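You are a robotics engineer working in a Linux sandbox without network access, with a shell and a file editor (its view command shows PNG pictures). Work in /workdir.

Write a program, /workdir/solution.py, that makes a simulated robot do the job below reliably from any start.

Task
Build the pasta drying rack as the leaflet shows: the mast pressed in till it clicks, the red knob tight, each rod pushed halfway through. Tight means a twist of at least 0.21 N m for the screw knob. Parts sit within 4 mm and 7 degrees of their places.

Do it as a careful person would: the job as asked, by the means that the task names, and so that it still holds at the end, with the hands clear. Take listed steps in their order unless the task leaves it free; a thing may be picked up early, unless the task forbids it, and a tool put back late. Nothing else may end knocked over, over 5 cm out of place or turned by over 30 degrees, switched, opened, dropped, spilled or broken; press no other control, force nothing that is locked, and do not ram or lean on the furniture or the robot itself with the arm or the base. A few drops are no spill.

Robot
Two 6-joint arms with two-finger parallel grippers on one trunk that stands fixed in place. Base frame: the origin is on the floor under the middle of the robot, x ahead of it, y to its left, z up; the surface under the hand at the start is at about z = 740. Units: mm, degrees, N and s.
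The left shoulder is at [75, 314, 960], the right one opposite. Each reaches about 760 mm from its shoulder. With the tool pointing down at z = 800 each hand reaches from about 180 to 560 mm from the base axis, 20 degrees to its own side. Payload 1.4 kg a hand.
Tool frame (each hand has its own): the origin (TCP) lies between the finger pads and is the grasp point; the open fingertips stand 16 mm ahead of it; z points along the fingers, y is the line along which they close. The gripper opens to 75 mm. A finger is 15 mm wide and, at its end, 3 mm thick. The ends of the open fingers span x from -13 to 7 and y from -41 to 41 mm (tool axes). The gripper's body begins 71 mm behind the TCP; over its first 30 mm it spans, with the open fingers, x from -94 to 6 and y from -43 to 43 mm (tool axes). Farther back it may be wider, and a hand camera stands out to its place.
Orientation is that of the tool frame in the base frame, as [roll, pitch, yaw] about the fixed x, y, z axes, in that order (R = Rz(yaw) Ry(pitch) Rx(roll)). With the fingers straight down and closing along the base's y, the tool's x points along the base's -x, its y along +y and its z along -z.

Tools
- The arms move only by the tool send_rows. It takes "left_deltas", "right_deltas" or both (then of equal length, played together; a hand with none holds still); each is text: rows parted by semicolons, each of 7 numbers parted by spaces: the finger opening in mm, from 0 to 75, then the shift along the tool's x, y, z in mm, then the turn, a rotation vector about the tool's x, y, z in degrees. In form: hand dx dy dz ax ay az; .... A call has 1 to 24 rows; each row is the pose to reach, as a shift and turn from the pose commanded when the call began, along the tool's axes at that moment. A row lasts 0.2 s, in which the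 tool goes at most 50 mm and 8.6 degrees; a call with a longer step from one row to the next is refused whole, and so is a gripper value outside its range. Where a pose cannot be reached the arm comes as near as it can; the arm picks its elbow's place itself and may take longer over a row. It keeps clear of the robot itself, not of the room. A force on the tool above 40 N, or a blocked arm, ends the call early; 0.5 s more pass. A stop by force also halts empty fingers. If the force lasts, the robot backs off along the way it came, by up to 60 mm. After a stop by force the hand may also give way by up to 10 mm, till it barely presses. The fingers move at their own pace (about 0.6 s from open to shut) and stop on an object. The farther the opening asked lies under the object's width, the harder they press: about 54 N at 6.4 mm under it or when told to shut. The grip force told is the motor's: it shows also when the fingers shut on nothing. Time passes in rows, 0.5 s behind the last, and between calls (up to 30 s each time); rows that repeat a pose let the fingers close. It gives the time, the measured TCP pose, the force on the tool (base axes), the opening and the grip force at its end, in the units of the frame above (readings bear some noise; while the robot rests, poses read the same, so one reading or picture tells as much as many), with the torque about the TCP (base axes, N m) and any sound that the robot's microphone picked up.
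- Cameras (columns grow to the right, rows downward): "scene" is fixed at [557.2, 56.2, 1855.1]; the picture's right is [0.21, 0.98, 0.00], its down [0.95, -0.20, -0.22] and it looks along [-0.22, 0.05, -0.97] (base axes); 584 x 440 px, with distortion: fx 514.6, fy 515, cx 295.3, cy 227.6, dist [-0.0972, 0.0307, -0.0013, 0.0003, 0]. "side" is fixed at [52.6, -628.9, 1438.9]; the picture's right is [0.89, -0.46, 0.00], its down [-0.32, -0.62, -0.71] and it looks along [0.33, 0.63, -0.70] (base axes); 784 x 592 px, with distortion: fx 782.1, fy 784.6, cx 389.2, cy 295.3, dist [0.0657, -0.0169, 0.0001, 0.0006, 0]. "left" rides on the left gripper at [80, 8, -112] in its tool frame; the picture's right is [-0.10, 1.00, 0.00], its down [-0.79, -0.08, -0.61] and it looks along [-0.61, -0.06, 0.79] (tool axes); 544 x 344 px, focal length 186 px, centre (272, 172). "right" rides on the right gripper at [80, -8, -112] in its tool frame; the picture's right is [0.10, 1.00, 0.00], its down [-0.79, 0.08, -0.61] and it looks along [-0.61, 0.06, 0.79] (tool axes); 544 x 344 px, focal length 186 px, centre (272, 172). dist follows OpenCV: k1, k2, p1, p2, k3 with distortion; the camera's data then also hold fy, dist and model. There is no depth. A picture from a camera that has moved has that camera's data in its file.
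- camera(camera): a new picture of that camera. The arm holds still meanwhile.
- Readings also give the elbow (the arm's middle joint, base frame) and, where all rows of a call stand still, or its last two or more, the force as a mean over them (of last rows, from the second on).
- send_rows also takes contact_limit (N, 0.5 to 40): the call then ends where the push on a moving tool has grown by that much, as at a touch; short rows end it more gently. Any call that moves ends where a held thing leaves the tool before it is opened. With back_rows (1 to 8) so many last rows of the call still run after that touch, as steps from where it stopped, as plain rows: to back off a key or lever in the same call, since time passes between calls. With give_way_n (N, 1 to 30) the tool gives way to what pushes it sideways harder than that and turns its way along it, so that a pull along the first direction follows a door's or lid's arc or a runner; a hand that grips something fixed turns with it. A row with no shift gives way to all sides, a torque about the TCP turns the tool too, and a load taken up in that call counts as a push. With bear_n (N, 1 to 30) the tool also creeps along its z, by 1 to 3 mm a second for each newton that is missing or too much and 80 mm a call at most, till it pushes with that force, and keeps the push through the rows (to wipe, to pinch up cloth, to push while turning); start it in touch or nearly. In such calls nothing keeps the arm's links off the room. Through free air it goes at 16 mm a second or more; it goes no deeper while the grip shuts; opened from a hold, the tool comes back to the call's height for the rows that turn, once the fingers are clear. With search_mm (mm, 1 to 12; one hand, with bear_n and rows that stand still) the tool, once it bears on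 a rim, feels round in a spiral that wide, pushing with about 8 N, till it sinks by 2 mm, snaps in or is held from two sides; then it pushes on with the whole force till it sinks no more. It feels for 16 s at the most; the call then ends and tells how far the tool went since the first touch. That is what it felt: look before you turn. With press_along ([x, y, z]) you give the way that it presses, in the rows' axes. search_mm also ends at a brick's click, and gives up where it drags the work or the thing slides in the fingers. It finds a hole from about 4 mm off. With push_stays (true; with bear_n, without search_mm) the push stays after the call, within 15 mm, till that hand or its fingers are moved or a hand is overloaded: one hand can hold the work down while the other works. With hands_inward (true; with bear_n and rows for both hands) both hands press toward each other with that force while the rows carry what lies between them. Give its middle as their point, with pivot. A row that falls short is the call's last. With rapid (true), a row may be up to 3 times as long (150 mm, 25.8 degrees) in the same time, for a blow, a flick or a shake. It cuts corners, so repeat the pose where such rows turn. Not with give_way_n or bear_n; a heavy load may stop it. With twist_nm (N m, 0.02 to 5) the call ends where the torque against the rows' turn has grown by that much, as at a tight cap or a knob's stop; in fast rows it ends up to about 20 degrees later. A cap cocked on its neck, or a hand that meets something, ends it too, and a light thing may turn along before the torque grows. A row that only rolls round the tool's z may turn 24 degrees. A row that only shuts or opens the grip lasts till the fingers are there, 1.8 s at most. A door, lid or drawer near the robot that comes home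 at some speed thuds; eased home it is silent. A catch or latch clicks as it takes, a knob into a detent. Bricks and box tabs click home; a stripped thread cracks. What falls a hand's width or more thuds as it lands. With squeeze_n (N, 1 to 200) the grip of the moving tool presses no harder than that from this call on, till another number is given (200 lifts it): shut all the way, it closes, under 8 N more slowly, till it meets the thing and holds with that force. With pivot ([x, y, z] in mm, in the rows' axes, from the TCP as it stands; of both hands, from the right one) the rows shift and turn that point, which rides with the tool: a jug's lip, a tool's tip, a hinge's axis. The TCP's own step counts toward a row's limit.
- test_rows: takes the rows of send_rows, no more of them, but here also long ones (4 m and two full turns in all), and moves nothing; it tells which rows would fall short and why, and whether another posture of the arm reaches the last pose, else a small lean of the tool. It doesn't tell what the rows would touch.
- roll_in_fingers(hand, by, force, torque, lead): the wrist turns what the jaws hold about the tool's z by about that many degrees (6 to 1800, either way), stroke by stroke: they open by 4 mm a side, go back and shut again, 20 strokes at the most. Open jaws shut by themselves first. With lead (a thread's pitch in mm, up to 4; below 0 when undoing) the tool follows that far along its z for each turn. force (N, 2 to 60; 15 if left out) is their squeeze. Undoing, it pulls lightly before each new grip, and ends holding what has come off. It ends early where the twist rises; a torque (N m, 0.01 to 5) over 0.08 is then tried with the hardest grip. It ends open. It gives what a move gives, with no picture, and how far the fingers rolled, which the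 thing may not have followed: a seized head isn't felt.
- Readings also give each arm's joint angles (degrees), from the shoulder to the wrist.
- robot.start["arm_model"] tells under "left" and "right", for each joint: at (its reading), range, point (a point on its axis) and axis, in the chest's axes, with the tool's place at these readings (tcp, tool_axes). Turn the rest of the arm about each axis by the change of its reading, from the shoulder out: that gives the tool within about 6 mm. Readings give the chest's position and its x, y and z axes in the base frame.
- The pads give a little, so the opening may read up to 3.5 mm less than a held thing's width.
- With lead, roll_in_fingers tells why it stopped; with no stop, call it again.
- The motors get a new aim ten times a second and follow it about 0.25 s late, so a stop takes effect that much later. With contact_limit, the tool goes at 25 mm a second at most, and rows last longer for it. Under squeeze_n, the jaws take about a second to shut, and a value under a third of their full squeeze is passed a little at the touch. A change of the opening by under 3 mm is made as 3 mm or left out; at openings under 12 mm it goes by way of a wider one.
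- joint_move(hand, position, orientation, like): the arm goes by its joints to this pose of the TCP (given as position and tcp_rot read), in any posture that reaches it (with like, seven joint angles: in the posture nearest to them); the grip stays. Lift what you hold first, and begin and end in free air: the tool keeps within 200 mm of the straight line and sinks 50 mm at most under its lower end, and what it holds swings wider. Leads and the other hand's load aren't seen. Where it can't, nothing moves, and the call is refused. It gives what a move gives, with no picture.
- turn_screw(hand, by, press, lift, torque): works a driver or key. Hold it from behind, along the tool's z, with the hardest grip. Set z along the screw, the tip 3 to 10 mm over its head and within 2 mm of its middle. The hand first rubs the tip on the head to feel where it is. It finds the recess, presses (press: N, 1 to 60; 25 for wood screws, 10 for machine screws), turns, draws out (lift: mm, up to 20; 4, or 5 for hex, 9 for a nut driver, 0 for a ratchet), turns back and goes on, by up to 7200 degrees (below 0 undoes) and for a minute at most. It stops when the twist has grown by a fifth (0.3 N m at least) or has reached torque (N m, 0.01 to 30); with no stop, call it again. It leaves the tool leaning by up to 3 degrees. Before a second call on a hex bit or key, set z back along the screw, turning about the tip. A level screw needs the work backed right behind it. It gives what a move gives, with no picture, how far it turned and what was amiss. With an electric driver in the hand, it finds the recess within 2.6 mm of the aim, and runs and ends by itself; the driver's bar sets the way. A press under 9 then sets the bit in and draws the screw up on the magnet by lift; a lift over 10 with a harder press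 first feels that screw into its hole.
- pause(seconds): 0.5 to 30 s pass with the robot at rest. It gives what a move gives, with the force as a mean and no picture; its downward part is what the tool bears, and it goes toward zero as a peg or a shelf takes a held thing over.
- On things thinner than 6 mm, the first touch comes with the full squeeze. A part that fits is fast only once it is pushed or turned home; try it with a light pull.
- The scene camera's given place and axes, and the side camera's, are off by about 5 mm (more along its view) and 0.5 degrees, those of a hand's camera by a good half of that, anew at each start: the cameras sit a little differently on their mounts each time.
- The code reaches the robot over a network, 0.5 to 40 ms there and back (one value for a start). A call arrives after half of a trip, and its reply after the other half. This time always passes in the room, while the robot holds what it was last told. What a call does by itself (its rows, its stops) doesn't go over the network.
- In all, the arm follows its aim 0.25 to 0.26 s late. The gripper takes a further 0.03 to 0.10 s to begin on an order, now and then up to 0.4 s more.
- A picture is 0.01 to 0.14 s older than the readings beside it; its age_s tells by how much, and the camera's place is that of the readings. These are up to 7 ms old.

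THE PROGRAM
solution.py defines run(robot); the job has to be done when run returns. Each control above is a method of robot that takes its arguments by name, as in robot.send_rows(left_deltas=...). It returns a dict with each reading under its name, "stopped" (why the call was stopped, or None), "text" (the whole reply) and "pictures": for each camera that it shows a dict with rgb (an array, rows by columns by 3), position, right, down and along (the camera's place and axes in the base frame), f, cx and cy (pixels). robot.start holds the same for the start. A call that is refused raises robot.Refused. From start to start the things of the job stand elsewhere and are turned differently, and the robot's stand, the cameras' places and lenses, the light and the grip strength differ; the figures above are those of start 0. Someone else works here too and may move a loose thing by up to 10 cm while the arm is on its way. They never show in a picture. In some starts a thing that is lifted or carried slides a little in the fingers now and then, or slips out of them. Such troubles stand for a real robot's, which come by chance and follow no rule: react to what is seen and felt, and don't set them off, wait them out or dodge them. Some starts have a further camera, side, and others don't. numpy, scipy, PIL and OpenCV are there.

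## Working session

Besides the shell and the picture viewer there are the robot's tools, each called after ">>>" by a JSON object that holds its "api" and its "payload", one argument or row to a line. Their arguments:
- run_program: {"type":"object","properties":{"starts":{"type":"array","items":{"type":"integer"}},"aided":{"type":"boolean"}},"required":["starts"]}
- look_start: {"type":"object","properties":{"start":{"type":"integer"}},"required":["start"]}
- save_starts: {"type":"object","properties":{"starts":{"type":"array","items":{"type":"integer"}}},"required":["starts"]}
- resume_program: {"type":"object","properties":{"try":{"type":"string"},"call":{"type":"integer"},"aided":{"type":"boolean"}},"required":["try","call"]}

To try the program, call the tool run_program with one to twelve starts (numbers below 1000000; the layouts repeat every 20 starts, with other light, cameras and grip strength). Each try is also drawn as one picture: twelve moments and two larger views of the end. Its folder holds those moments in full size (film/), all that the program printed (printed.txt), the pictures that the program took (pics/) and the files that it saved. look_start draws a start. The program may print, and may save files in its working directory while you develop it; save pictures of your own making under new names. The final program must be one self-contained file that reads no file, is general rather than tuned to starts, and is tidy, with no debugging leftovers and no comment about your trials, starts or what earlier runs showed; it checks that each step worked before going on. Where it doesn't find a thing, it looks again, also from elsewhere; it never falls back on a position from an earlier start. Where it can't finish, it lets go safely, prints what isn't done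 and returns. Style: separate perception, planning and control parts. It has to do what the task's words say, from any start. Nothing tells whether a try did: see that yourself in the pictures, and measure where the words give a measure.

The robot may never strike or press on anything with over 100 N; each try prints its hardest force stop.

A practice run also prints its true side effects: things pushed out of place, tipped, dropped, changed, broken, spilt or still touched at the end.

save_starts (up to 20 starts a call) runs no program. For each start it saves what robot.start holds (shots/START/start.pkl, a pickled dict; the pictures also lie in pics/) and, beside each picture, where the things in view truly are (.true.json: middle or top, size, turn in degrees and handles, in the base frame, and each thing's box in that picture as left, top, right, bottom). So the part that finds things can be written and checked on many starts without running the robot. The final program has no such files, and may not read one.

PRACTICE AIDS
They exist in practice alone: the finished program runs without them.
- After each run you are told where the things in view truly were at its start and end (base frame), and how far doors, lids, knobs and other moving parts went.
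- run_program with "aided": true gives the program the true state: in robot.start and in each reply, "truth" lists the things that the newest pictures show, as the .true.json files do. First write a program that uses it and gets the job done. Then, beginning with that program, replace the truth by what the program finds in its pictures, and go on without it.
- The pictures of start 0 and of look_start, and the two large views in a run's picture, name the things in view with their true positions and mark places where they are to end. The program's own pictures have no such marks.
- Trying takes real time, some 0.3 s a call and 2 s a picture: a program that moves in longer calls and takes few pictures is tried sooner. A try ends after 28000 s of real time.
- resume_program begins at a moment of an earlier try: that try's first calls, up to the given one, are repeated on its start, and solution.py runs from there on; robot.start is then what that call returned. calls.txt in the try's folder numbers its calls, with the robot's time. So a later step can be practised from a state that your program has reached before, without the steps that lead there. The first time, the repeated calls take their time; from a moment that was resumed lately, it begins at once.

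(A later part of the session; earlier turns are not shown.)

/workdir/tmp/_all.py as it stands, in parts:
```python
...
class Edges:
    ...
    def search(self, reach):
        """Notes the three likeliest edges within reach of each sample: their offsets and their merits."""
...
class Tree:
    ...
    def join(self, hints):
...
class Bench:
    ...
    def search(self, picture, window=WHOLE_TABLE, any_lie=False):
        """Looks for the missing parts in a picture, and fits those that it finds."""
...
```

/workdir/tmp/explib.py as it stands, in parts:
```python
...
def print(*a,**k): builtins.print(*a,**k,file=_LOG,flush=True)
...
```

```bash
cd /workdir; python3 build.py final; wc -l solution.py; cat src/g_grasps.py
```

```text
3114 lines
3113 solution.py


# =====================================================================================
# Planning: grips, and where a gripped part can be taken
# =====================================================================================

HOVER, RISE = 45.0, 28.0
TILTS = np.array([-44, -35, -25, -15, -5, 5, 15, 22, 29, 35, 40, 45, 50, 55])
HOPELESS = -50


def tool_axes(azimuth, tilt):
    """The tool pointing down, then leaning by tilt so that it points toward the azimuth."""
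    return rot_z(azimuth) @ rot_y(180 - tilt)


def bearing(side, point):
    """The direction from a shoulder to a point."""
    return heading(point[:2] - SHOULDERS[side][:2, 3])


def stations(body):
    """Where a lying part may be gripped: (way along it from its middle, drawback)."""
    upright = abs(body.pose[2, 2]) > 0.7
    if body.kind == "mast":
        return [(z - MAST_LENGTH / 2, abs(z - 140) / 25) for z in (45, 75, 105, 130, 150)]
    if body.kind == "rod":
        return [(s * sign, drawback) for s, drawback in ((0, 0), (45, 1), (56, 0), (105, 2), (116, 4)) for sign in (1, -1)][1:]
    if body.kind in BLOCK_LENGTH:
        end = BLOCK_LENGTH[body.kind] / 2
        return [(s * sign, s / 30) for s in sorted({0, 16, 26, 34, end - 8}) for sign in ((1, -1) if s else (1,))]
    return [(0, 0)] if upright or body.kind == "spacer" else [(1, 0)]


class Grips(collections.namedtuple("Grips", "poses widths worths")):
    """Tool poses in a part's frame, with the part's width between the fingers and what each grip is worth."""

    def only(self, chosen):
        return Grips(*(column[chosen] for column in self))

    def rated(self, merits):
        return Grips(self.poses, self.widths, self.worths + merits).only(self.worths + merits > HOPELESS)


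def grips_from_above(body):
    """Ways to grip a lying part."""
    pose, size = body.pose, body.shape.size
    corners, upright = place(pose, body.shape.corners), abs(pose[2, 2]) > 0.7
    along = pose[:3, 0 if upright or body.kind in BLOCK_LENGTH else 2]
    step = 180 if not upright or body.kind in BLOCK_LENGTH else 90 if body.kind == "spacer" else 15
    top = corners[:, 2].max() - TABLE_Z
    depth = {"rod": max(top - 15, 1.5), "collar": 1.3, "knob": 7.0}.get(body.kind, 3.5)
    rows = []
    for azimuth, (way, drawback), tilt in itertools.product(heading(along) + np.arange(0, 360, step), stations(body), TILTS):
        axes = tool_axes(azimuth, tilt)
        corner = np.clip(tilt / 4 - 1.5, -9, 6)
        sunk = -min(place(axes, [(6 - corner, 0, 0), (-9 - corner, 0, 0)])[:, 2])
        for height in (depth, top - 10) if not -30 < tilt < 50 and top - 10 > depth + 4 else (depth,):
            tip = np.r_[(body.middle + way * along)[:2], TABLE_Z + height + sunk]
            width = size[np.abs(axes[:3, 1] @ pose[:3, :3]).argmax()]
            rows.append((shift(*tip) @ axes @ shift(-corner, 0, -16), width, -drawback - 4 * (height > depth)))
    tools, widths, worths = map(np.array, zip(*rows))
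    return Grips(inverse(pose) @ tools, widths, worths)


def open_width(width):
    return min(MAX_OPENING, width + (22 if width > 20 else 13))


class Destination:
    """Where a part is to go: for each variant, the poses that it passes, from hovering to seated.

    It has to be carried through the least of them; it may meet what is in touch.
    """

    def __init__(self, poses, touch=(), least=None, worths=None, base=None):
        self.base, self.touch = base or Frame(shift()), list(touch)
        self.local = inverse(self.base.pose) @ np.asarray(poses)
        self.least = self.local.shape[1] if least is None else least
        self.worths = np.zeros(len(self.local)) if worths is None else np.asarray(worths)

    @property
    def poses(self):
        return self.base.pose @ self.local

    def ease(self, hand, angles):
        """What each row of the arm's postures is worth."""
        return -0.7 * slackness(angles[:, -1])


Plan = collections.namedtuple("Plan", "score side grip width variant reached")


def best_of(plans):
    return max(filter(None, plans), default=None, key=lambda plan: plan.score)


def merit(leeway, clearance):
    """What the room left to the joints (degrees) and round the arm (mm) is worth."""
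    worth = -20 * np.exp(-leeway / 6) - 16 * np.exp(-np.clip(clearance, 0, None) / 5)
    return np.where((leeway > 1.5) & (clearance > 0), worth, 2 * HOPELESS)


def merits_along(room, tools, opening):
    """For each row of tool poses, how well the empty hand can go through them."""
    angles = room.hand.angles_for(tools)
    leeway, clearance = room.hand.leeway(angles).min(1), np.full(len(tools), -1.0)
    if (leeway > 1.5).any():
        clearance[leeway > 1.5] = room.clearance(angles[leeway > 1.5], opening, floor=False).reshape(-1, tools.shape[1]).min(1)
    return merit(leeway, clearance) - 0.7 * slackness(angles[:, 0])


def way_up(tools):
    """The three poses by which a hand leaves the table: straight up at first, then also away from the robot's stand."""
    hovers = shift(0, 0, HOVER) @ tools
    hovers[..., 0, 3] += np.clip(230 - hovers[..., 0, 3], 0, HOVER)
    return np.stack([tools, shift(0, 0, RISE) @ tools, hovers], -3)


def pick_merits(room, tools, widths):
    """For each tool pose, how well the arm can come down to it and lift a part."""
    merits, widths = np.zeros(len(tools)), np.broadcast_to(widths, len(tools))
    for width in np.unique(widths):
        merits[widths == width] = merits_along(room, way_up(tools[widths == width]), open_width(width))
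    return merits


def graspability(rooms, body, gone=(), also=()):
    """What the best grip on a lying part is worth, with some bodies gone and others added."""
    grips = grips_from_above(body)
    return max((pick_merits(room.without(gone, also), body.pose @ grips.poses, grips.widths) + grips.worths).max() for room in rooms)


def hindrance(rooms, body, neighbours):
    """The neighbour that has to go before the lying part can be gripped well; None if it doesn't depend on them."""
    near = [one for one in neighbours if 0 < np.linalg.norm(one.middle - body.middle) < 220]
    if not near or graspability(rooms, body, near) < max(graspability(rooms, body) + 8, HOPELESS):
        return None
    return max(near, key=lambda one: graspability(rooms, body, [one]) - np.linalg.norm(one.middle - body.middle) / 50)


def best_delivery(room, body, grips, destination, batches=12):
    """The best pair of a grip and a variant of the destination. None if none will do."""
    hand, least = room.hand, destination.least
    angles = hand.angles_for(destination.poses[None] @ grips.poses[:, None, None]).reshape(-1, destination.poses.shape[1], 6)
    grip_of, variant_of = np.divmod(np.arange(len(angles)), len(destination.poses))
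    leeway = np.minimum.accumulate(hand.leeway(angles), axis=1)
    worths = grips.worths[grip_of] + destination.worths[variant_of] + destination.ease(hand, angles)
    hopes = merit(leeway[:, least - 1], FAR) + worths
    order = np.argsort(-hopes)
    best = Plan(1.8 * HOPELESS, *[None] * 5)
    for batch in np.split(order[:100 * batches], range(100, min(len(order), 100 * batches), 100)):
        batch = batch[hopes[batch] > best.score + 0.5]
        if not len(batch):
            break
        clearance = room.clearance(angles[batch, least - 1], grips.widths[grip_of[batch]].max() + 4, floor=False)
        bounds = merit(leeway[batch, least - 1], clearance) + worths[batch]
        for k, bound in sorted(zip(batch, bounds), key=lambda pair: -pair[1])[:25]:
            if bound > best.score + 0.5:
                grip, width = grips.poses[grip_of[k]], grips.widths[grip_of[k]]
                clearance = room.clearance(angles[k], width + 4, load_balls(body, inverse(grip)), destination.touch, False)
                merits = merit(leeway[k], np.minimum.accumulate(clearance))[least - 1:]
                merits = merits - 3.0 * np.arange(len(merits))[::-1] + worths[k]
                if merits.max() > best.score:
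                    best = Plan(merits.max(), hand.side, grip, width, variant_of[k], least + merits.argmax())
    return best if best.side else None


def best_plan(rooms, body, destination):
    """The best way, with either arm, to take a lying part to the destination in one go."""
    grips = grips_from_above(body)
    return best_of(best_delivery(room.without([body]), body, grips.rated(pick_merits(room, body.pose @ grips.poses, grips.widths)),
                                 destination) for room in rooms)


def free_spots(table, bodies):
    """Places on the table that have some room round them."""
    low, high = np.maximum(table[0] + 50, (230, -500)), np.minimum(table[1] - 50, (640, 560))
    spots = np.stack(np.meshgrid(*(np.arange(a, b, 40) for a, b in zip(low, high)), TABLE_Z + 8), -1).reshape(-1, 3)
    gaps = [solid.clearance(place(inverse(body.pose), spots)) for body in bodies if body.kind not in ("table", "walls")
            for solid in body.shape.solids]
    return spots[np.min(gaps, 0) > 45]


def inland(table, body, poses):
    """How far within the table's edges the body would lie at the poses."""
    corners = body.shape.corners @ np.swapaxes(poses[..., :2, :3], -1, -2) + poses[..., None, :2, 3]
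    return np.minimum(corners - table[0], table[1] - corners).min((-2, -1))


def onward_offers(room, body, lie, spots, destination, table):
    """(worth, x, y, yaw) for places from which this arm can take the part to the destination, with flat and with steep grips."""
    sample, offers = body.at(lie.at(0, 0, 0)), []
    grips = grips_from_above(sample)
    lens_heights = (sample.pose @ grips.poses @ (*tool_balls("left", 0)[-1, :3], 1))[:, 2] - TABLE_Z
    grips = grips.rated(merit(90, lens_heights - 19))
    leans = np.digitize(-(sample.pose @ grips.poses)[:, 2, 0], np.sin(np.radians([-30, -10, 25])))
    for plan in filter(None, (best_delivery(room, sample, grips.only(leans == lean), destination, 4) for lean in np.unique(leans))):
        azimuth, offs = heading(-(sample.pose @ plan.grip)[:3, 0]), (0, -30, 30, -65, 65)
        options = [(*spot[:2], bearing(plan.side, spot) + off - azimuth) for spot in spots for off in offs]
        poses = np.array([lie.at(*option) for option in options])
        merits = pick_merits(room, poses @ plan.grip, plan.width) + 2 * HOPELESS * (inland(table, body, poses) < 20)
        best = merits.reshape(len(spots), -1).argmax(1) + len(offs) * np.arange(len(spots))
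        offers += sorted((merits[k] + plan.score, *options[k]) for k in best if merits[k] > HOPELESS)[-30:]
    return offers


def table_lies(kind):
    """The ways for a part to lie on the bare table, the steadiest first."""
    return [lie for lie in LIES if lie.kind == kind and lie.lift == 0]


class Staging(Destination):
    """Places on the table at which a part is to lie in one way."""

    def __init__(self, lie, poses, worths):
        super().__init__(np.stack([shift(0, 0, HOVER) @ poses, poses], 1), worths=worths)
        self.lie = lie


def staging(rooms, body, lie, destination, table, keep_clear=()):
    """Places on the table for a part to wait: best those from which it can go to the destination, then those near them."""
    rooms = [room.without([body], keep_clear) for room in rooms]
    spots = free_spots(table, rooms[0].bodies)
    offers = [offer for room in rooms if destination and len(spots) for offer in onward_offers(room, body, lie, spots, destination, table)]
    if not (offers if destination else len(spots)):
        return None
    offers = sorted(offers, reverse=True)[:120]
    ideal = offers[0][1:3] if offers else (500, 300)
    distances = np.linalg.norm(spots[:, :2] - ideal, axis=1)
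    offers += [(-45 * bool(offers) - distances[k] / 25, *spots[k, :2], bearing("left", spots[k]) + off)
               for k in np.argsort(distances)[::3] for off in np.arange(0, lie.period or 1, 60)]
    alike = [(yaw, rot_z(roll)) for yaw in np.arange(0, 360, lie.period or 90) for roll in range(0, 360, 90 if body.kind == "mast" else 360)]
    poses = np.array([lie.at(x, y, yaw + extra) @ roll for _, x, y, yaw in offers for extra, roll in alike])
    worths, safe = np.repeat([offer[0] for offer in offers], len(alike)), inland(table, body, poses) > 19
    return Staging(lie, poses[safe], worths[safe]) if safe.any() else None


Move = collections.namedtuple("Move", "score part plan places")


def best_move(rooms, body, lying, destination, table, keep_clear=()):
    """The best way to lay a lying part elsewhere. One that has tipped over is righted if that can be done."""
    for lie in table_lies(body.kind)[:1 if lying.usual else None]:
        places = staging(rooms, body, lie, destination, table, keep_clear)
        if plan := places and best_plan(rooms, body, places):
            return Move(plan.score, body, plan, places)
    return None


Drag = collections.namedtuple("Drag", "score side tool way force bumps")


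def hooking_tools(body, azimuth):
    """Poses at which the shut fingertips reach toward the azimuth, to just behind a lying part or onto its top.

    Each comes with the force to bear down with, and with its drawback.
    """
    corners, ahead, rows = place(body.pose, body.shape.corners), rot_z(azimuth)[:2, 0], []
    rim, top = ConvexHull(corners[:, :2]).equations, corners[:, 2].max()
    edge = np.min(-(rim[:, :2] @ body.middle[:2] + rim[:, 2]) / np.maximum(rim[:, :2] @ ahead, 1e-6))
    for tilt, roll in itertools.product((-30, -15, 0, 15, 25, 35, 45, 55, 62, 67), range(-135, 181, 45)):
        overhang, axes = max(tilt + 40 * (abs(roll) > 90), 0), tool_axes(azimuth, tilt) @ rot_z(roll) @ shift(0, 0, -16)
        if overhang < 63:
            behind = body.middle[:2] + ahead * (edge + 12 + overhang / 8 + 6 * (abs(roll) > 90))
            rows.append((shift(*behind, max(top - 9, TABLE_Z + 7)) @ axes, 0.0, overhang / 8))
        if tilt > 40 and abs(roll) == 90:
            rows += [(shift(*body.middle[:2] + ahead * way, top + 1.5) @ axes, 3.0, 20 - way / 4) for way in (edge - 6, 0)]
    return map(np.array, zip(*rows))


def best_drag(rooms, body, table, loose):
    """The best way to draw a part that can't be gripped to where it can. The loose parts that it would bump into have to go first."""
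    drags, things = [], [one for one in rooms[0].bodies if one is not body and one.kind not in ("table", "walls")]
    for askew, length in itertools.product(np.arange(0, 360, 22.5), (70, 120)):
        azimuth = heading(body.pose[:2, 0] + body.pose[:2, 2]) + askew
        way = -length * rot_z(azimuth)[:3, 0]
        end, (tools, forces, drawbacks) = body.at(shift(*way) @ body.pose), hooking_tools(body, azimuth)
        bumps = in_the_way(swept(body, end.pose), things, 6)
        if inland(table, body, end.pose) < min(inland(table, body, body.pose), 20) or not set(bumps) <= set(loose):
            continue
        steps, others = [shift(0, 0, RISE), shift(), shift(*way / 2), shift(*way), shift(*way + RISE * EZ)], [body, *bumps]
        merits = np.array([merits_along(room.without(others), np.stack([step @ tools for step in steps], 1), 0) for room in rooms])
        arm, tool = np.unravel_index((merits - drawbacks).argmax(), merits.shape)
        if merits[arm, tool] > HOPELESS and all(graspability(rooms, one) > HOPELESS for one in bumps):
            score = merits[arm, tool] - drawbacks[tool] + max(graspability(rooms, end, others), -45) - length / 50 - 8 * len(bumps)
            score -= abs(wrapped(askew, 90)) / 2.5 * (body.shape.size.max() > 50)
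            drags.append(Drag(score, rooms[arm].hand.side, tools[tool], way, forces[tool], bumps))
    return best_of(drags)


def viewpoints(room, mount, target, way, count=36):
    """Postures from which the hand's camera looks at the target from all sorts of sides, the likelier ones first."""
    hand = room.hand
    axes = np.array([tool_axes(azimuth, tilt) @ rot_z(roll) for azimuth in range(0, 360, 15) for tilt in range(-30, 106, 15)
                     for roll in (-90, -45, 0, 45, 90)])
    spots = np.array([(15, 0, 60), (25, 0, 100), (20, 0, 160), (40, 0, 230), (35, 75, 30), (35, -75, 30), (20, 100, 80),
                      (20, -100, 80), (20, 150, 140), (20, -150, 140)])
    angles = hand.angles_for(shift(*target) @ axes[:, None] @ np.array([shift(*-spot) for spot in spots])).reshape(-1, 6)
    angles = np.vstack([hand.angles, angles[hand.leeway(angles) > 6]])
    cameras = hand.pose_at(angles) @ mount
    local, rays = (inverse(cameras) @ (*target, 1))[:, :3], target - cameras[:, :3, 3]
    costs = 2 * np.log(np.linalg.norm(rays, axis=1)) - 0.5 * unit(rays) @ way + 0.3 * np.abs(local[:, :2] / local[:, 2:]).max(1)
    costs += np.minimum(travel(angles, hand.angles), 300) / 1000 + np.exp(-hand.leeway(angles) / 6)
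    order = np.argsort(costs)
    order = order[(np.abs(local[order, :2]) < local[order, 2:] * (1.0, 0.62)).all(1)][:2400]
    order = order[room.clearance(angles[order], hand.opening) > TRANSIT_MARGIN + 3] if len(order) else order
    sides = np.round(unit(rays[order]) * 4.5)
    firsts = np.sort(np.unique(sides, axis=0, return_index=True)[1])
    return angles[np.union1d(order[firsts][:count], order[order == 0])]


# =====================================================================================
# Planning: the rack
# =====================================================================================

STACK = ["short block", "spacer", "medium block", "spacer", "long block", "collar", "knob"]
SEATS = SHOULDER + np.cumsum([0] + [SHAPES[kind].size[2] for kind in STACK[:-1]])
BUILT_RACK = (Shape(WOOD).add_solid(box(both(70), both(70), (0, FOOT_HEIGHT))).add_solid(drum(20, (0, 340)))
              .add_solid(drum(70, (180, 305))))
FIRST_STROKE, KNOB_GRIP, SNAP_FORCE = 60.0, 19.0, 22.0


class Socket(Destination):
    """A destination on or in a base part, which the part first meets this deep before it is home."""

    def __init__(self, base, depth, poses, touch, least=None):
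        super().__init__(poses, touch, least, base=base)
        self.depth = depth

    def ease(self, hand, angles):
        return -4 * slackness(angles[:, 1])


class PressFit(Socket):
    """An upright socket that takes a firm push, for which the arm must not have to aim too far on, or into its stand."""

    def ease(self, hand, angles):
        seated = np.nan_to_num(angles[:, -1])
        points, axes = joint_lines(hand.parent.pose @ links(seated))
        leads = (cross(self.base.middle - points, -EZ * SNAP_FORCE / 1000) * axes).sum(-1) / JOINT_STIFFNESS
        gaps = Room(hand, [STAND]).clearance(seated + 1.2 * leads, 28)
        return super().ease(hand, angles) - np.maximum(np.abs(leads).max(-1) - 10, 0) - np.maximum(-10 - gaps, 0) / 2


def flipped(kind):
    """The part upside down in the same room."""
    return shift(0, 0, SHAPES[kind].size[2]) @ rot_x(180)


def into_foot(foot):
    heights = FOOT_HEIGHT + np.array([35, 5, -TENON])
    return PressFit(foot, TENON, [[foot.pose @ shift(0, 0, z) @ rot_z(yaw) for z in heights] for yaw in range(0, 360, 90)], [foot])


def onto_mast(mast, level, yaws, touch):
    """Down the mast to a seat. The last stretch may be left to the part's weight if the hand has no room for it."""
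    kind, seat = STACK[level], SEATS[level]
    depth = (MAST_LENGTH if seat >= SHAFT_TOP else SHAFT_TOP) - seat
    if kind == "knob":
        steps = [shift(0, 0, MAST_LENGTH + 22), shift(0, 0, seat), shift(0, 0, seat) @ rot_z(-FIRST_STROKE)]
        return Socket(mast, depth, [[mast.pose @ step @ rot_z(yaw) for step in steps] for yaw in yaws], touch)
    last = np.arange(min(45, (SHAFT_TOP - seat - 26) // 15 * 15), 0, -15)
    heights = np.r_[MAST_LENGTH + 22, MAST_LENGTH, max(seat, SHAFT_TOP - 26), seat + last, seat]
    poses = [[mast.pose @ shift(0, 0, z) @ rot_z(yaw) @ flip for z in heights] for yaw in yaws for flip in (shift(), flipped(kind))]
    return Socket(mast, depth, poses, touch, 4)


def rod_hole(block, end):
    """The frame of a rod hole's middle, with z through it."""
    return block.pose @ shift(end * (BLOCK_LENGTH[block.kind] / 2 - ROD_HOLE_INSET), 0, BLOCK_HEIGHT / 2) @ rot_x(90)


def through_block(block, end, touch):
    """A rod goes halfway through the hole, from either side, either end first and rolled any way."""
    ways = np.array([-ROD_LENGTH - 18 - 25, -ROD_LENGTH - 10, -0.75 * ROD_LENGTH, -ROD_LENGTH / 2])
    poses = [[rod_hole(block, end) @ rot_x(side) @ rot_z(roll) @ shift(0, 0, way) @ flip for way in ways]
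             for side in (0, 180) for roll in range(0, 360, 15) for flip in (shift(), flipped("rod"))]
    return Socket(block, ROD_LENGTH / 2 + 18, poses, touch)


class Joint:
    """A part's straight way home, which rides on the base part. Places on it are told by the way that is left.

    The way may be laid aside, along the part's x and y, to feel for the hole.
    """

    def __init__(self, part, socket, plan):
        poses = socket.local[plan.variant]
        self.part, self.base, self.depth, self.start = part, socket.base, socket.depth, poses[0]
        self.aside = np.zeros(2)
        span = (poses[-1] - poses[0])[:3, 3]
        self.length, self.local_way = np.linalg.norm(span), unit(span)
        self.stop = (poses[-1] - poses[plan.reached - 1])[:3, 3] @ self.local_way
        self.nose = EZ * part.shape.size[2] * (self.start[:3, 2] @ span > 0)

    @property
    def way(self):
        return self.base.pose[:3, :3] @ self.local_way

    @property
    def sideways(self):
        return abs(self.way[2]) < 0.5

    def pose(self, left):
        return self.base.pose @ shift(*self.local_way * (self.length - left)) @ self.start @ shift(*self.aside, 0)

    def tool(self, left):
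        return self.pose(left) @ inverse(self.part.offset)

    @property
    def tip(self):
        """The nose in the tool frame."""
        return place(self.part.offset, self.nose)

    @property
    def left(self):
        return (place(self.pose(0), self.nose) - place(self.part.pose, self.nose)) @ self.way

    @property
    def miss(self):
        """How the part's nose lies off the way, along and about the part's axes."""
        return difference(inverse(self.pose(self.left) @ shift(*self.nose)) @ self.part.pose @ shift(*self.nose), shift())


def swept(body, end):
    """The body at places all along its way to the end."""
    return [body.at(blend(body.pose, end, share)) for share in np.linspace(0, 1, 12)]


def in_the_way(sweep, bodies, margin=14.0):
    """Those of the bodies that the sweep of a lying part comes nearer to than the margin and than it was at first."""
    corners = place(sweep[0].pose, sweep[0].shape.corners)[:, :2]
    rim = corners[ConvexHull(corners).vertices]
    rim = np.vstack([np.linspace(a, b, int(np.linalg.norm(b - a) / 12) + 2) for a, b in zip(rim, np.roll(rim, 1, 0))])
    rim = place(inverse(sweep[0].pose), [(*spot, TABLE_Z + height) for spot in rim for height in (4, 16)])
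    points = np.array([place(step.pose, rim) for step in sweep])
    gaps = [np.min([solid.clearance(place(inverse(body.pose), points)).min(1) for solid in body.shape.solids], 0) for body in bodies]
    return [body for body, gap in zip(bodies, gaps) if gap.min() < min(margin, gap[0] - 1.5)]


def work_places(foot, table, loose, fixed):
    """Poses for the foot at which the left arm reaches blocks that lie both ways, and the right arm the rods: best first."""
    options = []
    for x, y, side in itertools.product(range(330, 500, 20), range(-20, 121, 20), (0, 1)):
        yaw = wrapped(bearing("left", np.array([x, y])) + 45 - heading(foot.pose[:3, 0]), 90)
        yaw -= side * 90 * np.sign(yaw)
        pose = shift(x, y, TABLE_Z) @ rot_z(heading(foot.pose[:3, 0]) + yaw)
        if abs(yaw) < 56 and place(pose, foot.shape.corners)[:, 0].min() > table[0, 0] + 12:
            reach = np.linalg.norm(pose[:2, 3] - SHOULDERS["left"][:2, 3])
            cost = ((reach - 405) / 30) ** 2 + ((y - 25) / 45) ** 2 + np.linalg.norm(pose[:3, 3] - foot.pose[:3, 3]) / 150
            options.append((cost + abs(yaw) / 60, pose))
    options.sort(key=lambda option: option[0])
    rated = []
    for cost, pose in options[:50]:
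        sweep = swept(foot, pose)
        if not in_the_way(sweep, fixed, 8):
            rated.append((cost + sum(1.5 + 4 * (part.kind == "rod") for part in in_the_way(sweep, loose)), pose))
    return [pose for _, pose in sorted(rated, key=lambda option: option[0])]


def best_slide(rooms, rack, goal):
    """The best grip on the standing mast by which to slide the rack till the foot is at the goal: a plan in the foot's frame."""
    foot, plans = rack[0], []
    options = list(itertools.product(range(0, 360, 90), (70, 78, 86, 95, -60, -70, -80, -90), (90, 110, 130, 150)))
    grips = np.array([shift(0, 0, z) @ tool_axes(azimuth, tilt) @ shift(0, 0, -3) for azimuth, tilt, z in options])
    near = np.stack([foot.pose @ grips, foot.pose @ grips @ shift(0, 0, -HOVER)], 1)
    far = np.stack([blend(foot.pose, goal, share) @ grips for share in (0.33, 0.67, 1)] + [goal @ grips @ shift(0, 0, -HOVER)], 1)
    for room in rooms:
        merits = merits_along(room, near, open_width(28)) + merits_along(room.without(rack), far, open_width(28))
        merits -= np.array(options)[:, 2] / 20
        plans.append(merits.max() > HOPELESS and Plan(merits.max(), room.hand.side, grips[merits.argmax()], 28, 0, 0))
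    return best_of(plans)


def best_regrip(rooms, joint):
    """The best grip, from above or from aside, by which to push a rod that sits in its hole to its middle."""
    rod, plans = joint.part, []
    grips = grips_from_above(rod)
    poses = np.concatenate([rot_z(roll) @ grips.poses for roll in range(-90, 91, 15)])
    tools = rod.pose @ poses
    tools = np.stack([tools, joint.pose(0) @ poses, tools @ shift(0, 0, -HOVER / 2), tools @ shift(0, 0, -HOVER)], 1)
    for room in rooms:
        merits = merits_along(room, tools, open_width(grips.widths[0]))
        plans.append(merits.max() > HOPELESS and Plan(merits.max(), room.hand.side, poses[merits.argmax()], grips.widths[0], 0, 0))
    return best_of(plans)


class Stroke(collections.namedtuple("Stroke", "score side azimuths tilt")):
    """How a leaning hand goes round the knob's axis: the azimuths in the order that tightens it."""

    def tools(self, knob, azimuths=None):
        axis = shift(*place(knob.pose, (0, 0, KNOB_GRIP)))
        return np.array([axis @ tool_axes(azimuth, self.tilt) @ shift(0, 0, -8)
                         for azimuth in (self.azimuths if azimuths is None else azimuths)])


def best_stroke(rooms, knob):
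    """The stroke that screws the knob down in the least time."""
    strokes = []
    for room, tilt in itertools.product(rooms, range(24, 61, 4)):
        whole = Stroke(0, room.hand.side, bearing(room.hand.side, knob.middle) + np.arange(64, -65, -4), tilt)
        tools = whole.tools(knob)
        merits = merits_along(room, np.stack([shift(0, 0, -7) @ tools, shift(0, 0, 2) @ tools], 1), open_width(32))
        steps = np.abs(np.diff(np.nan_to_num(room.hand.angles_for(tools)), axis=0)).max(1)
        times = np.r_[0, np.cumsum(np.maximum(steps / 9, 0.57))] * 0.4
        for first, last in itertools.combinations(range(len(tools)), 2):
            if last - first >= 10 and merits[first:last + 1].min() > -12:
                score = 4 * (last - first) / (times[last] - times[first] + 4) + merits[first:last + 1].mean() / 10 - tilt / 40
                strokes.append(whole._replace(score=score, azimuths=whole.azimuths[first:last + 1]))
    return best_of(strokes)
```

```bash
cd /workdir; ls runs | tail -22; for s in 69 78; do echo == $s; grep -n "SETBACK" runs/035_start$s/log.txt | cut -c1-150 | tail -14; done
```

```text
030_start79
031_start85
032_start85
033_start84
034_start100
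034_start103
034_start104
034_start107
034_start86
034_start89
034_start90
034_start91
034_start92
034_start95
034_start96
034_start97
035_start66
035_start69
035_start72
035_start75
035_start78
035_start81
== 69
935: 972 1155.2 SETBACK at 'set the knob on': out of reach  ['attempt', 'set_knob', 'mount', '__exit__', 'backing_out', 'follow']
983:1029 1231.2 SETBACK at 'push rod 1 through the short block': test drop  ['attempt', 'thread_rod', 'mount', 'fetch', 'take', 'follow', '_dropping']
1042:1090 1311.1 SETBACK at 'push rod 2 through the short block': test drop  ['attempt', 'thread_rod', 'mount', 'fetch', 'take', 'follow', '_dropping'
1122:1172 1403.0 SETBACK at 'push rod 1 through the medium block': test drop  ['attempt', 'thread_rod', 'mount', 'approach', 'go', 'follow', '_droppin
1139:1209 1462.6 SETBACK at 'push rod 1 through the medium block': test drop  ['attempt', 'thread_rod', 'mount', 'fetch', 'take', 'follow', '_dropping
1203:1274 1540.5 SETBACK at 'push rod 2 through the medium block': test drop  ['attempt', 'thread_rod', 'mount', 'approach', 'go', 'follow', '_droppin
1273:1344 1633.5 SETBACK at 'push rod 1 through the long block': test drop  ['attempt', 'thread_rod', 'mount', 'approach', 'go', 'follow', '_dropping'
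1328:1396 1702.2 SETBACK at 'push rod 1 through the long block': the rack has been moved  ['attempt', 'thread_rod', 'mount', 'centre', 'look']
1416:1491 1828.0 SETBACK at 'push rod 1 through the long block': out of reach  ['attempt', 'thread_rod', 'mount', '__exit__', 'backing_out', 'follow',
1417:1495 1833.0 SETBACK at 'push rod 1 through the long block': no place for the rod  ['attempt', 'thread_rod', 'mount', 'fetch', 'put_aside']
1421:1503 1849.1 SETBACK at 'push rod 1 through the long block': no place for the rod  ['attempt', 'recover', 'put_aside']
1422:1505 1850.8 SETBACK at 'push rod 1 through the long block': no place for the rod  ['attempt', 'thread_rod', 'mount', 'fetch', 'put_aside']
1426:1508 1853.1 SETBACK at 'push rod 1 through the long block': no place for the rod  ['attempt', 'recover', 'put_aside']
1427:1510 1854.9 SETBACK at 'push rod 1 through the long block': no place for the rod  ['attempt', 'thread_rod', 'mount', 'fetch', 'put_aside']
== 78
434: 493  729.9 SETBACK at 'push rod 1 through the short block': test drop  ['attempt', 'thread_rod', 'mount', 'fetch', 'take', 'follow', '_dropping']
450: 514  765.7 SETBACK at 'push rod 1 through the short block': test drop  ['attempt', 'thread_rod', 'mount', 'fetch', 'set_down', 'go', 'follow', '_
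462: 530  790.7 SETBACK at 'push rod 1 through the short block': test drop  ['attempt', 'thread_rod', 'mount', 'fetch', 'take', 'follow', '_dropping']
588: 665  988.3 SETBACK at 'push rod 1 through the medium block': test drop  ['attempt', 'thread_rod', 'mount', 'fetch', 'take', 'follow', '_dropping'
646: 726 1068.0 SETBACK at 'push rod 2 through the medium block': test drop  ['attempt', 'thread_rod', 'mount', 'fetch', 'take', 'follow', '_dropping'
752: 825 1207.7 SETBACK at 'push rod 1 through the long block': the rack has been moved  ['attempt', 'thread_rod', 'mount', 'centre', 'look']
865: 922 1330.3 SETBACK at 'push rod 2 through the long block': test drop  ['attempt', 'thread_rod', 'mount', 'approach', 'go', 'follow', '_dropping']
874: 939 1355.2 SETBACK at 'push rod 2 through the long block': stopped in row 6 (right hand): the held thing left the tool; the commanded pose is now
887: 957 1380.0 SETBACK at 'push rod 2 through the long block': stopped in row 7 (right hand): the held thing left the tool; the commanded pose is now
941:1010 1460.0 SETBACK at 'push rod 2 through the long block': the rack has been moved  ['attempt', 'thread_rod', 'mount', 'centre', 'look']
1006:1083 1572.7 SETBACK at 'push rod 2 through the long block': the rack has been moved  ['attempt', 'thread_rod', 'mount', 'centre', 'look']
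1054:1128 1640.5 SETBACK at 'push rod 2 through the long block': the rack has been moved  ['attempt', 'thread_rod', 'mount', 'centre', 'look']
1057:1133 1651.6 SETBACK at 'push rod 2 through the long block': no place for the rod  ['attempt', 'recover', 'put_aside']
1097:1170 1709.0 SETBACK at 'push rod 2 through the long block': the rack has been moved  ['attempt', 'thread_rod', 'mount', 'centre', 'look']
```

```bash
cd /workdir; sed -n 1295,1330p runs/035_start69/log.txt | grep -v " pic \|STATE\|trials" | cut -c1-190; echo; sed -n 715,753p runs/035_start78/log.txt | grep -v " pic \|STATE\|trials" | cut -c1-190
```

```text
1374 1670.0 in hand [-0.18 0.00 0.35 -0.05 -0.00 -0.00] [1.00 19.00 0.86 36.00 0.97 75.00]
1374 1670.0   align True 4.32 [0.51 -1.29 -0.00 -0.11 -0.21 -1.22] [0.26 0.31]
1377 1673.9   push 0.0 N left 145.35 [-1.68 1.48 -0.00 -0.05 -0.32 0.02] [-0.69 -0.06 0.78 -1.43 -0.99 -0.79]
1378 1675.2   push 0.0 N left 137.71 [0.27 0.40 -0.00 -0.11 -0.13 -0.14] [-0.38 0.58 -0.97 -1.14 -0.68 -0.46]
1379 1676.9   push 0.0 N left 125.81 [10.24 0.36 -0.00 -0.58 1.70 -0.44] [-0.93 0.93 -1.39 -2.07 0.60 -0.71]
1380 1678.7   push 0.8 N left 114.60 [11.51 1.41 -0.00 -0.40 2.03 -0.39] [-1.18 0.65 -0.81 -3.01 1.40 -1.01]
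1381 1680.4   push 1.5 N left 103.88 [9.83 1.66 -0.00 -0.36 1.88 -0.04] [-1.39 1.05 -1.12 -3.33 2.42 -1.18]
1382 1682.1   push 2.2 N left 90.77 [7.60 2.90 -0.00 -0.39 1.56 0.33] [-1.30 1.07 -1.16 -3.34 3.34 -1.04]
1383 1683.8   push 2.2 N left 77.63 [5.91 3.31 -0.00 -0.38 1.52 0.74] [-1.15 1.40 -1.32 -3.28 2.76 -1.14]
1384 1685.5   push 2.2 N left 65.31 [3.72 3.76 -0.00 -0.19 1.07 0.81] [-1.54 1.54 -1.34 -3.37 3.40 -1.53]
1385 1687.2   push 2.2 N left 51.99 [1.44 4.68 -0.00 0.30 1.20 1.45] [-1.31 1.44 -0.51 -4.05 2.35 -2.17]
1386 1688.9   push 2.2 N left 40.93 [-0.60 5.28 -0.00 0.47 1.22 1.93] [-1.46 1.94 -0.65 -4.36 2.27 -2.69]
1387 1690.6   push 2.2 N left 24.92 [-11.13 5.58 -0.00 0.71 -0.24 2.15] [-1.23 2.14 -0.30 -4.04 2.67 -2.61]
1388 1692.3   push 2.2 N left 10.53 [-16.35 5.11 -0.00 1.12 -0.65 2.67] [-0.94 2.31 0.05 -4.19 1.26 -3.02]
1391 1692.3   rack pushed? [-510.26 -480.83 -484.12 -455.80]
1391 1692.3 poor 2 strays []
1391 1692.3   rack pushed? [-114.96 -68.84]
1391 1692.3 in hand [0.33 2.41 -0.97 1.04 2.09 1.27] [0.86 66.00]
1394 1692.3   rack pushed? [-444.44 -459.65 -460.80 -459.46]
1394 1692.3 poor 2 strays []
1394 1692.3   rack pushed? [-61.45 -69.27]
1394 1692.3 in hand [-0.94 0.02 0.30 0.07 0.16 0.03] [0.87 69.00]
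1396 1702.2 SETBACK at 'push rod 1 through the long block': the rack has been moved  ['attempt', 'thread_rod', 'mount', 'centre', 'look']
1401 1711.9 found the rack [413.21 53.77 755.02] 0.84

 801 1171.2 in hand [0.36 -0.08 -0.59 0.00 0.27 -0.03] [1.00 12.00 0.89 38.00 0.98 100.00]
 801 1171.2   align True 5.41 [0.98 0.44 -0.00 0.05 0.32 0.14] [0.31 0.18]
 803 1174.6   push 0.0 N left 145.95 [0.70 -1.54 -0.00 -0.13 0.20 -0.37] [-0.65 0.26 -1.04 -1.32 -0.81 -0.45]
 804 1176.2   push 0.0 N left 140.16 [0.95 -0.04 -0.00 -0.11 0.35 -0.07] [-0.62 0.42 -0.99 -1.25 -0.60 -0.57]
 805 1177.9   push 0.0 N left 126.44 [5.44 0.12 -0.00 -0.14 1.54 -0.04] [-0.85 0.81 -1.08 -1.63 0.22 -0.54]
 806 1179.7   push 0.0 N left 123.44 [18.72 -0.20 -0.00 -0.39 4.17 0.04] [-1.58 0.50 -1.40 -1.09 2.10 -0.44]
 807 1181.5   push 1.5 N left 117.54 [16.84 0.40 -0.00 -0.15 3.63 0.15] [-1.75 0.34 -1.13 -1.37 4.49 0.20]
 808 1183.2   push 2.2 N left 107.75 [11.45 2.99 -0.00 -0.44 2.62 0.41] [-1.62 0.64 -1.24 -1.29 4.78 -0.55]
 809 1185.0   push 2.2 N left 96.00 [10.23 4.99 -0.00 -0.49 2.20 0.48] [-1.61 0.49 -0.88 -1.41 4.24 -0.57]
 810 1186.7   push 2.2 N left 83.93 [9.42 7.28 -0.00 -0.54 2.30 1.03] [-1.27 0.72 -1.00 -1.01 3.72 -0.79]
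 811 1188.5   push 2.2 N left 71.87 [8.85 7.98 -0.00 -0.48 2.02 1.47] [-1.52 0.73 -1.31 -0.20 3.73 -1.30]
 812 1190.2   push 2.2 N left 60.55 [9.92 8.56 -0.00 -0.16 2.49 1.55] [-1.27 0.92 -0.94 0.82 3.93 -1.55]
 813 1192.0   push 2.2 N left 49.57 [9.41 9.07 -0.00 0.21 2.27 1.59] [-1.58 1.21 -0.68 0.31 4.64 -2.05]
 814 1193.8   push 2.2 N left 41.50 [11.88 11.00 -0.00 0.25 2.62 2.12] [-2.04 1.37 -0.95 -0.74 4.70 -2.68]
 815 1195.5   push 2.2 N left 35.71 [16.46 9.44 -0.00 1.06 3.62 2.34] [-1.94 1.23 -0.55 0.57 5.69 -3.42]
 820 1198.6   rack pushed? [-323.40 -258.70 -324.76 -292.76]
 820 1198.6 poor 1 strays []
 820 1198.6   rack pushed? [-184.23 -111.64 -137.54]
 820 1198.6 in hand [0.75 0.33 4.38 -0.02 -9.09 0.05] [0.91 11.00 0.87 83.00]
 823 1198.6   rack pushed? [-261.76 -251.96 -93.32 -252.77]
 823 1198.6 poor 2 strays []
 823 1198.6   rack pushed? [-92.13 -100.96]
 823 1198.6 in hand [0.65 0.01 0.13 -0.00 -0.09 -0.00] [0.87 85.00]
 825 1207.7 SETBACK at 'push rod 1 through the long block': the rack has been moved  ['attempt', 'thread_rod', 'mount', 'centre', 'look']
```

```bash
cd /workdir; grep -m12 "push .* N" runs/034_start86/log.txt | cut -c1-200; cat > tmp/x_push.py <<'EOF'
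import re,glob,numpy as np,sys
for pat in sys.argv[1:]:
  for f in sorted(glob.glob('/workdir/runs/%s/log.txt'%pat)):
    kind=None; out=[]; cur=None
    for l in open(f):
        m=re.search(r'approach (\S+)',l)
        if m:
            kind=m.group(1); cur=[]; 
            if kind=='rod': out.append(cur)
        m=re.search(r'push ([\d.]+) N left (-?[\d.]+) \[([^\]]*)\]',l)
        if m and kind=='rod':
            miss=np.array(m.group(3).replace(',',' ').split(),float)
            cur.append((float(m.group(1)),float(m.group(2)),np.linalg.norm(miss[:2]),np.linalg.norm(miss[3:5])))
    print(f.split('/')[-2],' | '.join('n%d f%d m%.0f t%.1f'%(len(c),sum(x[0]>=2.2 for x in c),max(x[2] for x in c),max(x[3] for x in c)) for c in out if c))
EOF
python3 tmp/x_push.py '034_*' '035_start69' '035_start78'
```

```text
  60   98.5   push 0.0 N left 15.79 [-0.88 0.44 0.00 0.11 0.14 -0.19] [0.38 1.10 -0.94 -2.09 0.08 -0.71]
  61   99.8   push 0.0 N left 15.52 [0.84 -0.20 0.00 0.01 -0.07 -0.22] [-0.14 1.68 -1.07 -2.01 -1.09 -0.26]
  62  101.1   push 1.5 N left 3.81 [-0.21 -1.67 0.00 -0.57 0.15 0.17] [0.09 1.10 -0.64 -0.65 -0.36 0.43]
  63  103.1   push 8.0 N left 0.06 [-0.80 -1.35 0.00 -0.47 0.05 0.36] [0.19 4.09 0.34 4.18 2.35 -0.04]
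  64  105.0   push 14.0 N left -0.41 [1.57 -2.53 -0.00 -0.02 0.04 -0.73] [0.01 6.57 2.27 8.39 3.38 0.54]
 133  210.4   push 0.0 N left 120.26 [-1.17 0.49 0.00 0.08 -0.07 0.13] [-0.39 -1.24 0.66 -0.85 -0.65 -0.45]
 134  211.7   push 0.0 N left 113.23 [0.35 0.31 0.00 0.44 -0.09 0.08] [-0.31 -1.03 0.19 -0.18 0.09 -0.11]
 135  213.7   push 0.0 N left 89.13 [0.12 -0.06 0.00 0.39 -0.02 0.02] [0.30 -1.07 0.53 -0.57 1.36 0.79]
 136  215.6   push 0.0 N left 63.22 [-1.01 0.35 0.00 -0.00 0.15 0.10] [0.33 -0.45 0.60 -0.85 1.21 0.47]
 137  217.8   push 0.0 N left 35.90 [0.22 -0.13 0.00 -0.01 0.08 0.02] [-0.13 0.84 0.34 -0.41 1.18 -0.14]
 138  219.5   push 0.0 N left 13.43 [0.18 -0.12 0.00 -0.03 0.11 -0.04] [0.23 0.82 0.87 -1.04 1.14 0.63]
 167  258.0   push 0.0 N left 98.16 [0.59 0.33 0.00 -0.12 -0.13 0.03] [0.39 -0.78 0.65 -0.84 1.01 0.55]
034_start100 n25 f0 m7 t2.3 | n10 f0 m1 t0.7 | n9 f0 m1 t0.2 | n10 f0 m6 t1.6 | n10 f0 m5 t1.0 | n10 f0 m2 t1.5
034_start103 n9 f0 m1 t0.4 | n9 f0 m1 t0.6 | n9 f0 m2 t0.2 | n14 f0 m8 t1.7 | n9 f0 m1 t0.3 | n9 f0 m1 t0.3
034_start104 n10 f0 m3 t0.6 | n8 f0 m2 t1.4 | n10 f0 m4 t0.8 | n10 f0 m9 t1.5 | n9 f0 m1 t0.4 | n8 f0 m2 t0.4
034_start107 n9 f0 m2 t0.7 | n9 f0 m2 t0.5 | n10 f0 m1 t0.5 | n11 f0 m6 t1.3 | n9 f0 m1 t0.5 | n11 f0 m1 t0.3
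034_start86 n9 f0 m2 t1.8 | n18 f0 m3 t2.0 | n9 f0 m2 t0.4 | n9 f0 m1 t0.5 | n10 f0 m3 t0.5 | n9 f0 m1 t0.4
034_start89 n9 f3 m5 t3.7 | n9 f0 m1 t0.5 | n9 f0 m2 t0.4 | n9 f0 m1 t0.2 | n9 f0 m1 t0.4 | n9 f0 m1 t0.5
034_start90 n9 f0 m1 t0.8 | n9 f0 m1 t0.4 | n9 f0 m1 t0.4 | n10 f0 m2 t0.2 | n16 f0 m7 t1.4 | n9 f0 m1 t0.3
034_start91 n9 f0 m2 t0.3 | n17 f0 m11 t1.8 | n9 f0 m1 t0.3 | n10 f0 m5 t1.3 | n9 f0 m1 t0.5 | n9 f0 m1 t0.2
034_start92 n10 f0 m2 t0.5 | n9 f0 m1 t0.7 | n10 f0 m3 t0.7 | n9 f0 m1 t0.3 | n9 f0 m1 t0.2 | n10 f0 m2 t0.3
034_start95 n9 f0 m1 t0.4 | n9 f0 m1 t0.4 | n9 f0 m2 t0.5 | n10 f0 m4 t1.1 | n9 f0 m1 t0.2 | n10 f0 m2 t1.5
034_start96 n27 f0 m8 t2.3 | n19 f3 m12 t4.5 | n15 f0 m3 t2.1 | n9 f0 m1 t0.3 | n10 f0 m6 t1.4 | n9 f0 m1 t0.4 | n9 f0 m1 t0.8
034_start97 n9 f0 m1 t0.4 | n9 f0 m1 t0.5 | n10 f0 m5 t0.8 | n10 f0 m2 t0.6 | n10 f0 m6 t1.4 | n10 f0 m4 t0.7
035_start69 n10 f0 m2 t0.8 | n14 f0 m10 t2.0 | n9 f0 m2 t0.5 | n12 f1 m9 t2.1 | n12 f7 m17 t2.1 | n10 f0 m16 t1.3
035_start78 n10 f0 m2 t1.8 | n9 f0 m2 t0.7 | n9 f0 m1 t0.2 | n10 f0 m2 t0.8 | n13 f8 m19 t4.2 | n26 f14 m15 t3.6 | n15 f9 m26 t4.3 | n13 f8 m28 t3.9 | n11 f7 m24 t3.5 | n11 f6 m31 t3.5
```

```bash
cd /workdir; cat > tmp/x_push2.py <<'EOF'
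import re,glob,numpy as np,sys
tot=0
for pat in sys.argv[1:]:
  for f in sorted(glob.glob('/workdir/runs/%s/log.txt'%pat)):
    kind=None; out=[]; cur=None
    for l in open(f):
        m=re.search(r'approach (\S+)',l)
        if m: kind=m.group(1); cur=[]; out.append(cur)
        if 'align' in l and cur is not None: cur.clear()
        m=re.search(r'push ([\d.]+) N left (-?[\d.]+) \[([^\]]*)\]',l)
        if m and kind=='rod':
            miss=np.array(m.group(3).replace(',',' ').split(),float)
            cur.append((float(m.group(1)),float(m.group(2)),np.linalg.norm(miss[:2]),np.linalg.norm(miss[3:5])))
    for c in out:
        tot+=bool(c)
        if c and (max(x[2] for x in c)>7.5 or max(x[0] for x in c)>2): print(f.split('/')[-2],' '.join('%.1f/%.0f/%.0f'%x[:3] for x in c))
print(tot)
EOF
python3 tmp/x_push2.py '02[5-9]_*' '03[0-4]_*'
```

```text
025_start4 0.0/149/3 1.5/147/3 3.0/145/3
025_start4 0.0/149/2 1.5/148/1 3.0/144/1 3.0/141/2 3.0/141/2
027_start70 0.0/147/3 0.0/146/6 1.5/138/2 0.0/119/2 0.0/100/3 0.0/82/4 0.0/76/14 1.5/74/15 2.2/72/16 0.0/61/1 0.0/41/1 0.0/23/2 0.0/12/2 0.0/9/1
027_start73 0.0/146/1 0.0/145/1 1.5/133/2 0.0/113/1 0.0/93/1 0.0/73/1 0.0/54/2 0.0/36/2 0.0/32/8 1.5/10/1
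027_start73 0.0/147/16 0.0/145/15 1.5/138/13 0.0/122/16 0.0/107/17 0.0/92/18 0.0/79/18 0.8/63/19 0.8/47/19 0.8/30/20 0.8/15/21 0.8/15/21 2.2/14/20 0.0/20/24 0.8/19/23 2.2/19/24 0.0/24/25 0.8/17/24 1.5/18/23 2.2/17/23 0.0/25/27 1.5/20/26 2.2/20/25
028_start79 0.0/146/4 0.0/146/8 1.5/141/6 1.5/140/6 0.0/123/6 0.0/106/6 0.0/89/6 0.0/72/7 0.0/56/6 0.0/39/6 0.0/22/6 0.0/12/6 0.0/12/7 1.5/11/6
028_start81 0.0/148/2 0.0/147/8 1.5/139/2 0.0/120/2 0.0/101/2 0.0/81/2 0.0/62/2 0.0/44/2 0.0/25/2 0.0/10/2
028_start87 0.0/144/1 0.0/138/0 0.0/118/1 0.0/97/1 0.0/77/1 0.0/56/2 0.0/36/2 0.0/19/5 0.0/13/6 0.0/14/6 1.5/12/4 2.2/12/4 0.0/9/1
034_start104 0.0/146/2 0.0/145/9 1.5/138/1 0.0/120/2 0.0/103/2 0.0/83/2 0.0/62/2 0.0/42/2 0.0/21/2 0.0/9/1
034_start89 0.0/145/0 0.0/138/1 0.0/118/1 0.0/99/1 0.0/87/3 0.8/81/5 2.2/56/1 2.2/32/2 2.2/7/2
034_start91 0.0/146/3 0.0/146/9 1.5/140/4 0.0/122/3 0.0/104/3 0.0/86/4 0.0/67/4 0.0/51/4 0.0/34/4 0.0/16/3 0.0/9/3
034_start96 0.0/148/6 0.0/148/7 1.5/148/8
034_start96 0.0/146/1 0.0/145/4 1.5/133/1 0.0/114/1 0.0/96/2 0.0/77/2 0.0/71/8 1.5/67/9 2.2/62/10 0.0/52/1 0.0/51/12 1.5/49/12 2.2/46/12 0.0/44/5 0.8/40/6 2.2/35/6 0.0/19/1 0.0/15/4 0.0/9/1
216
```

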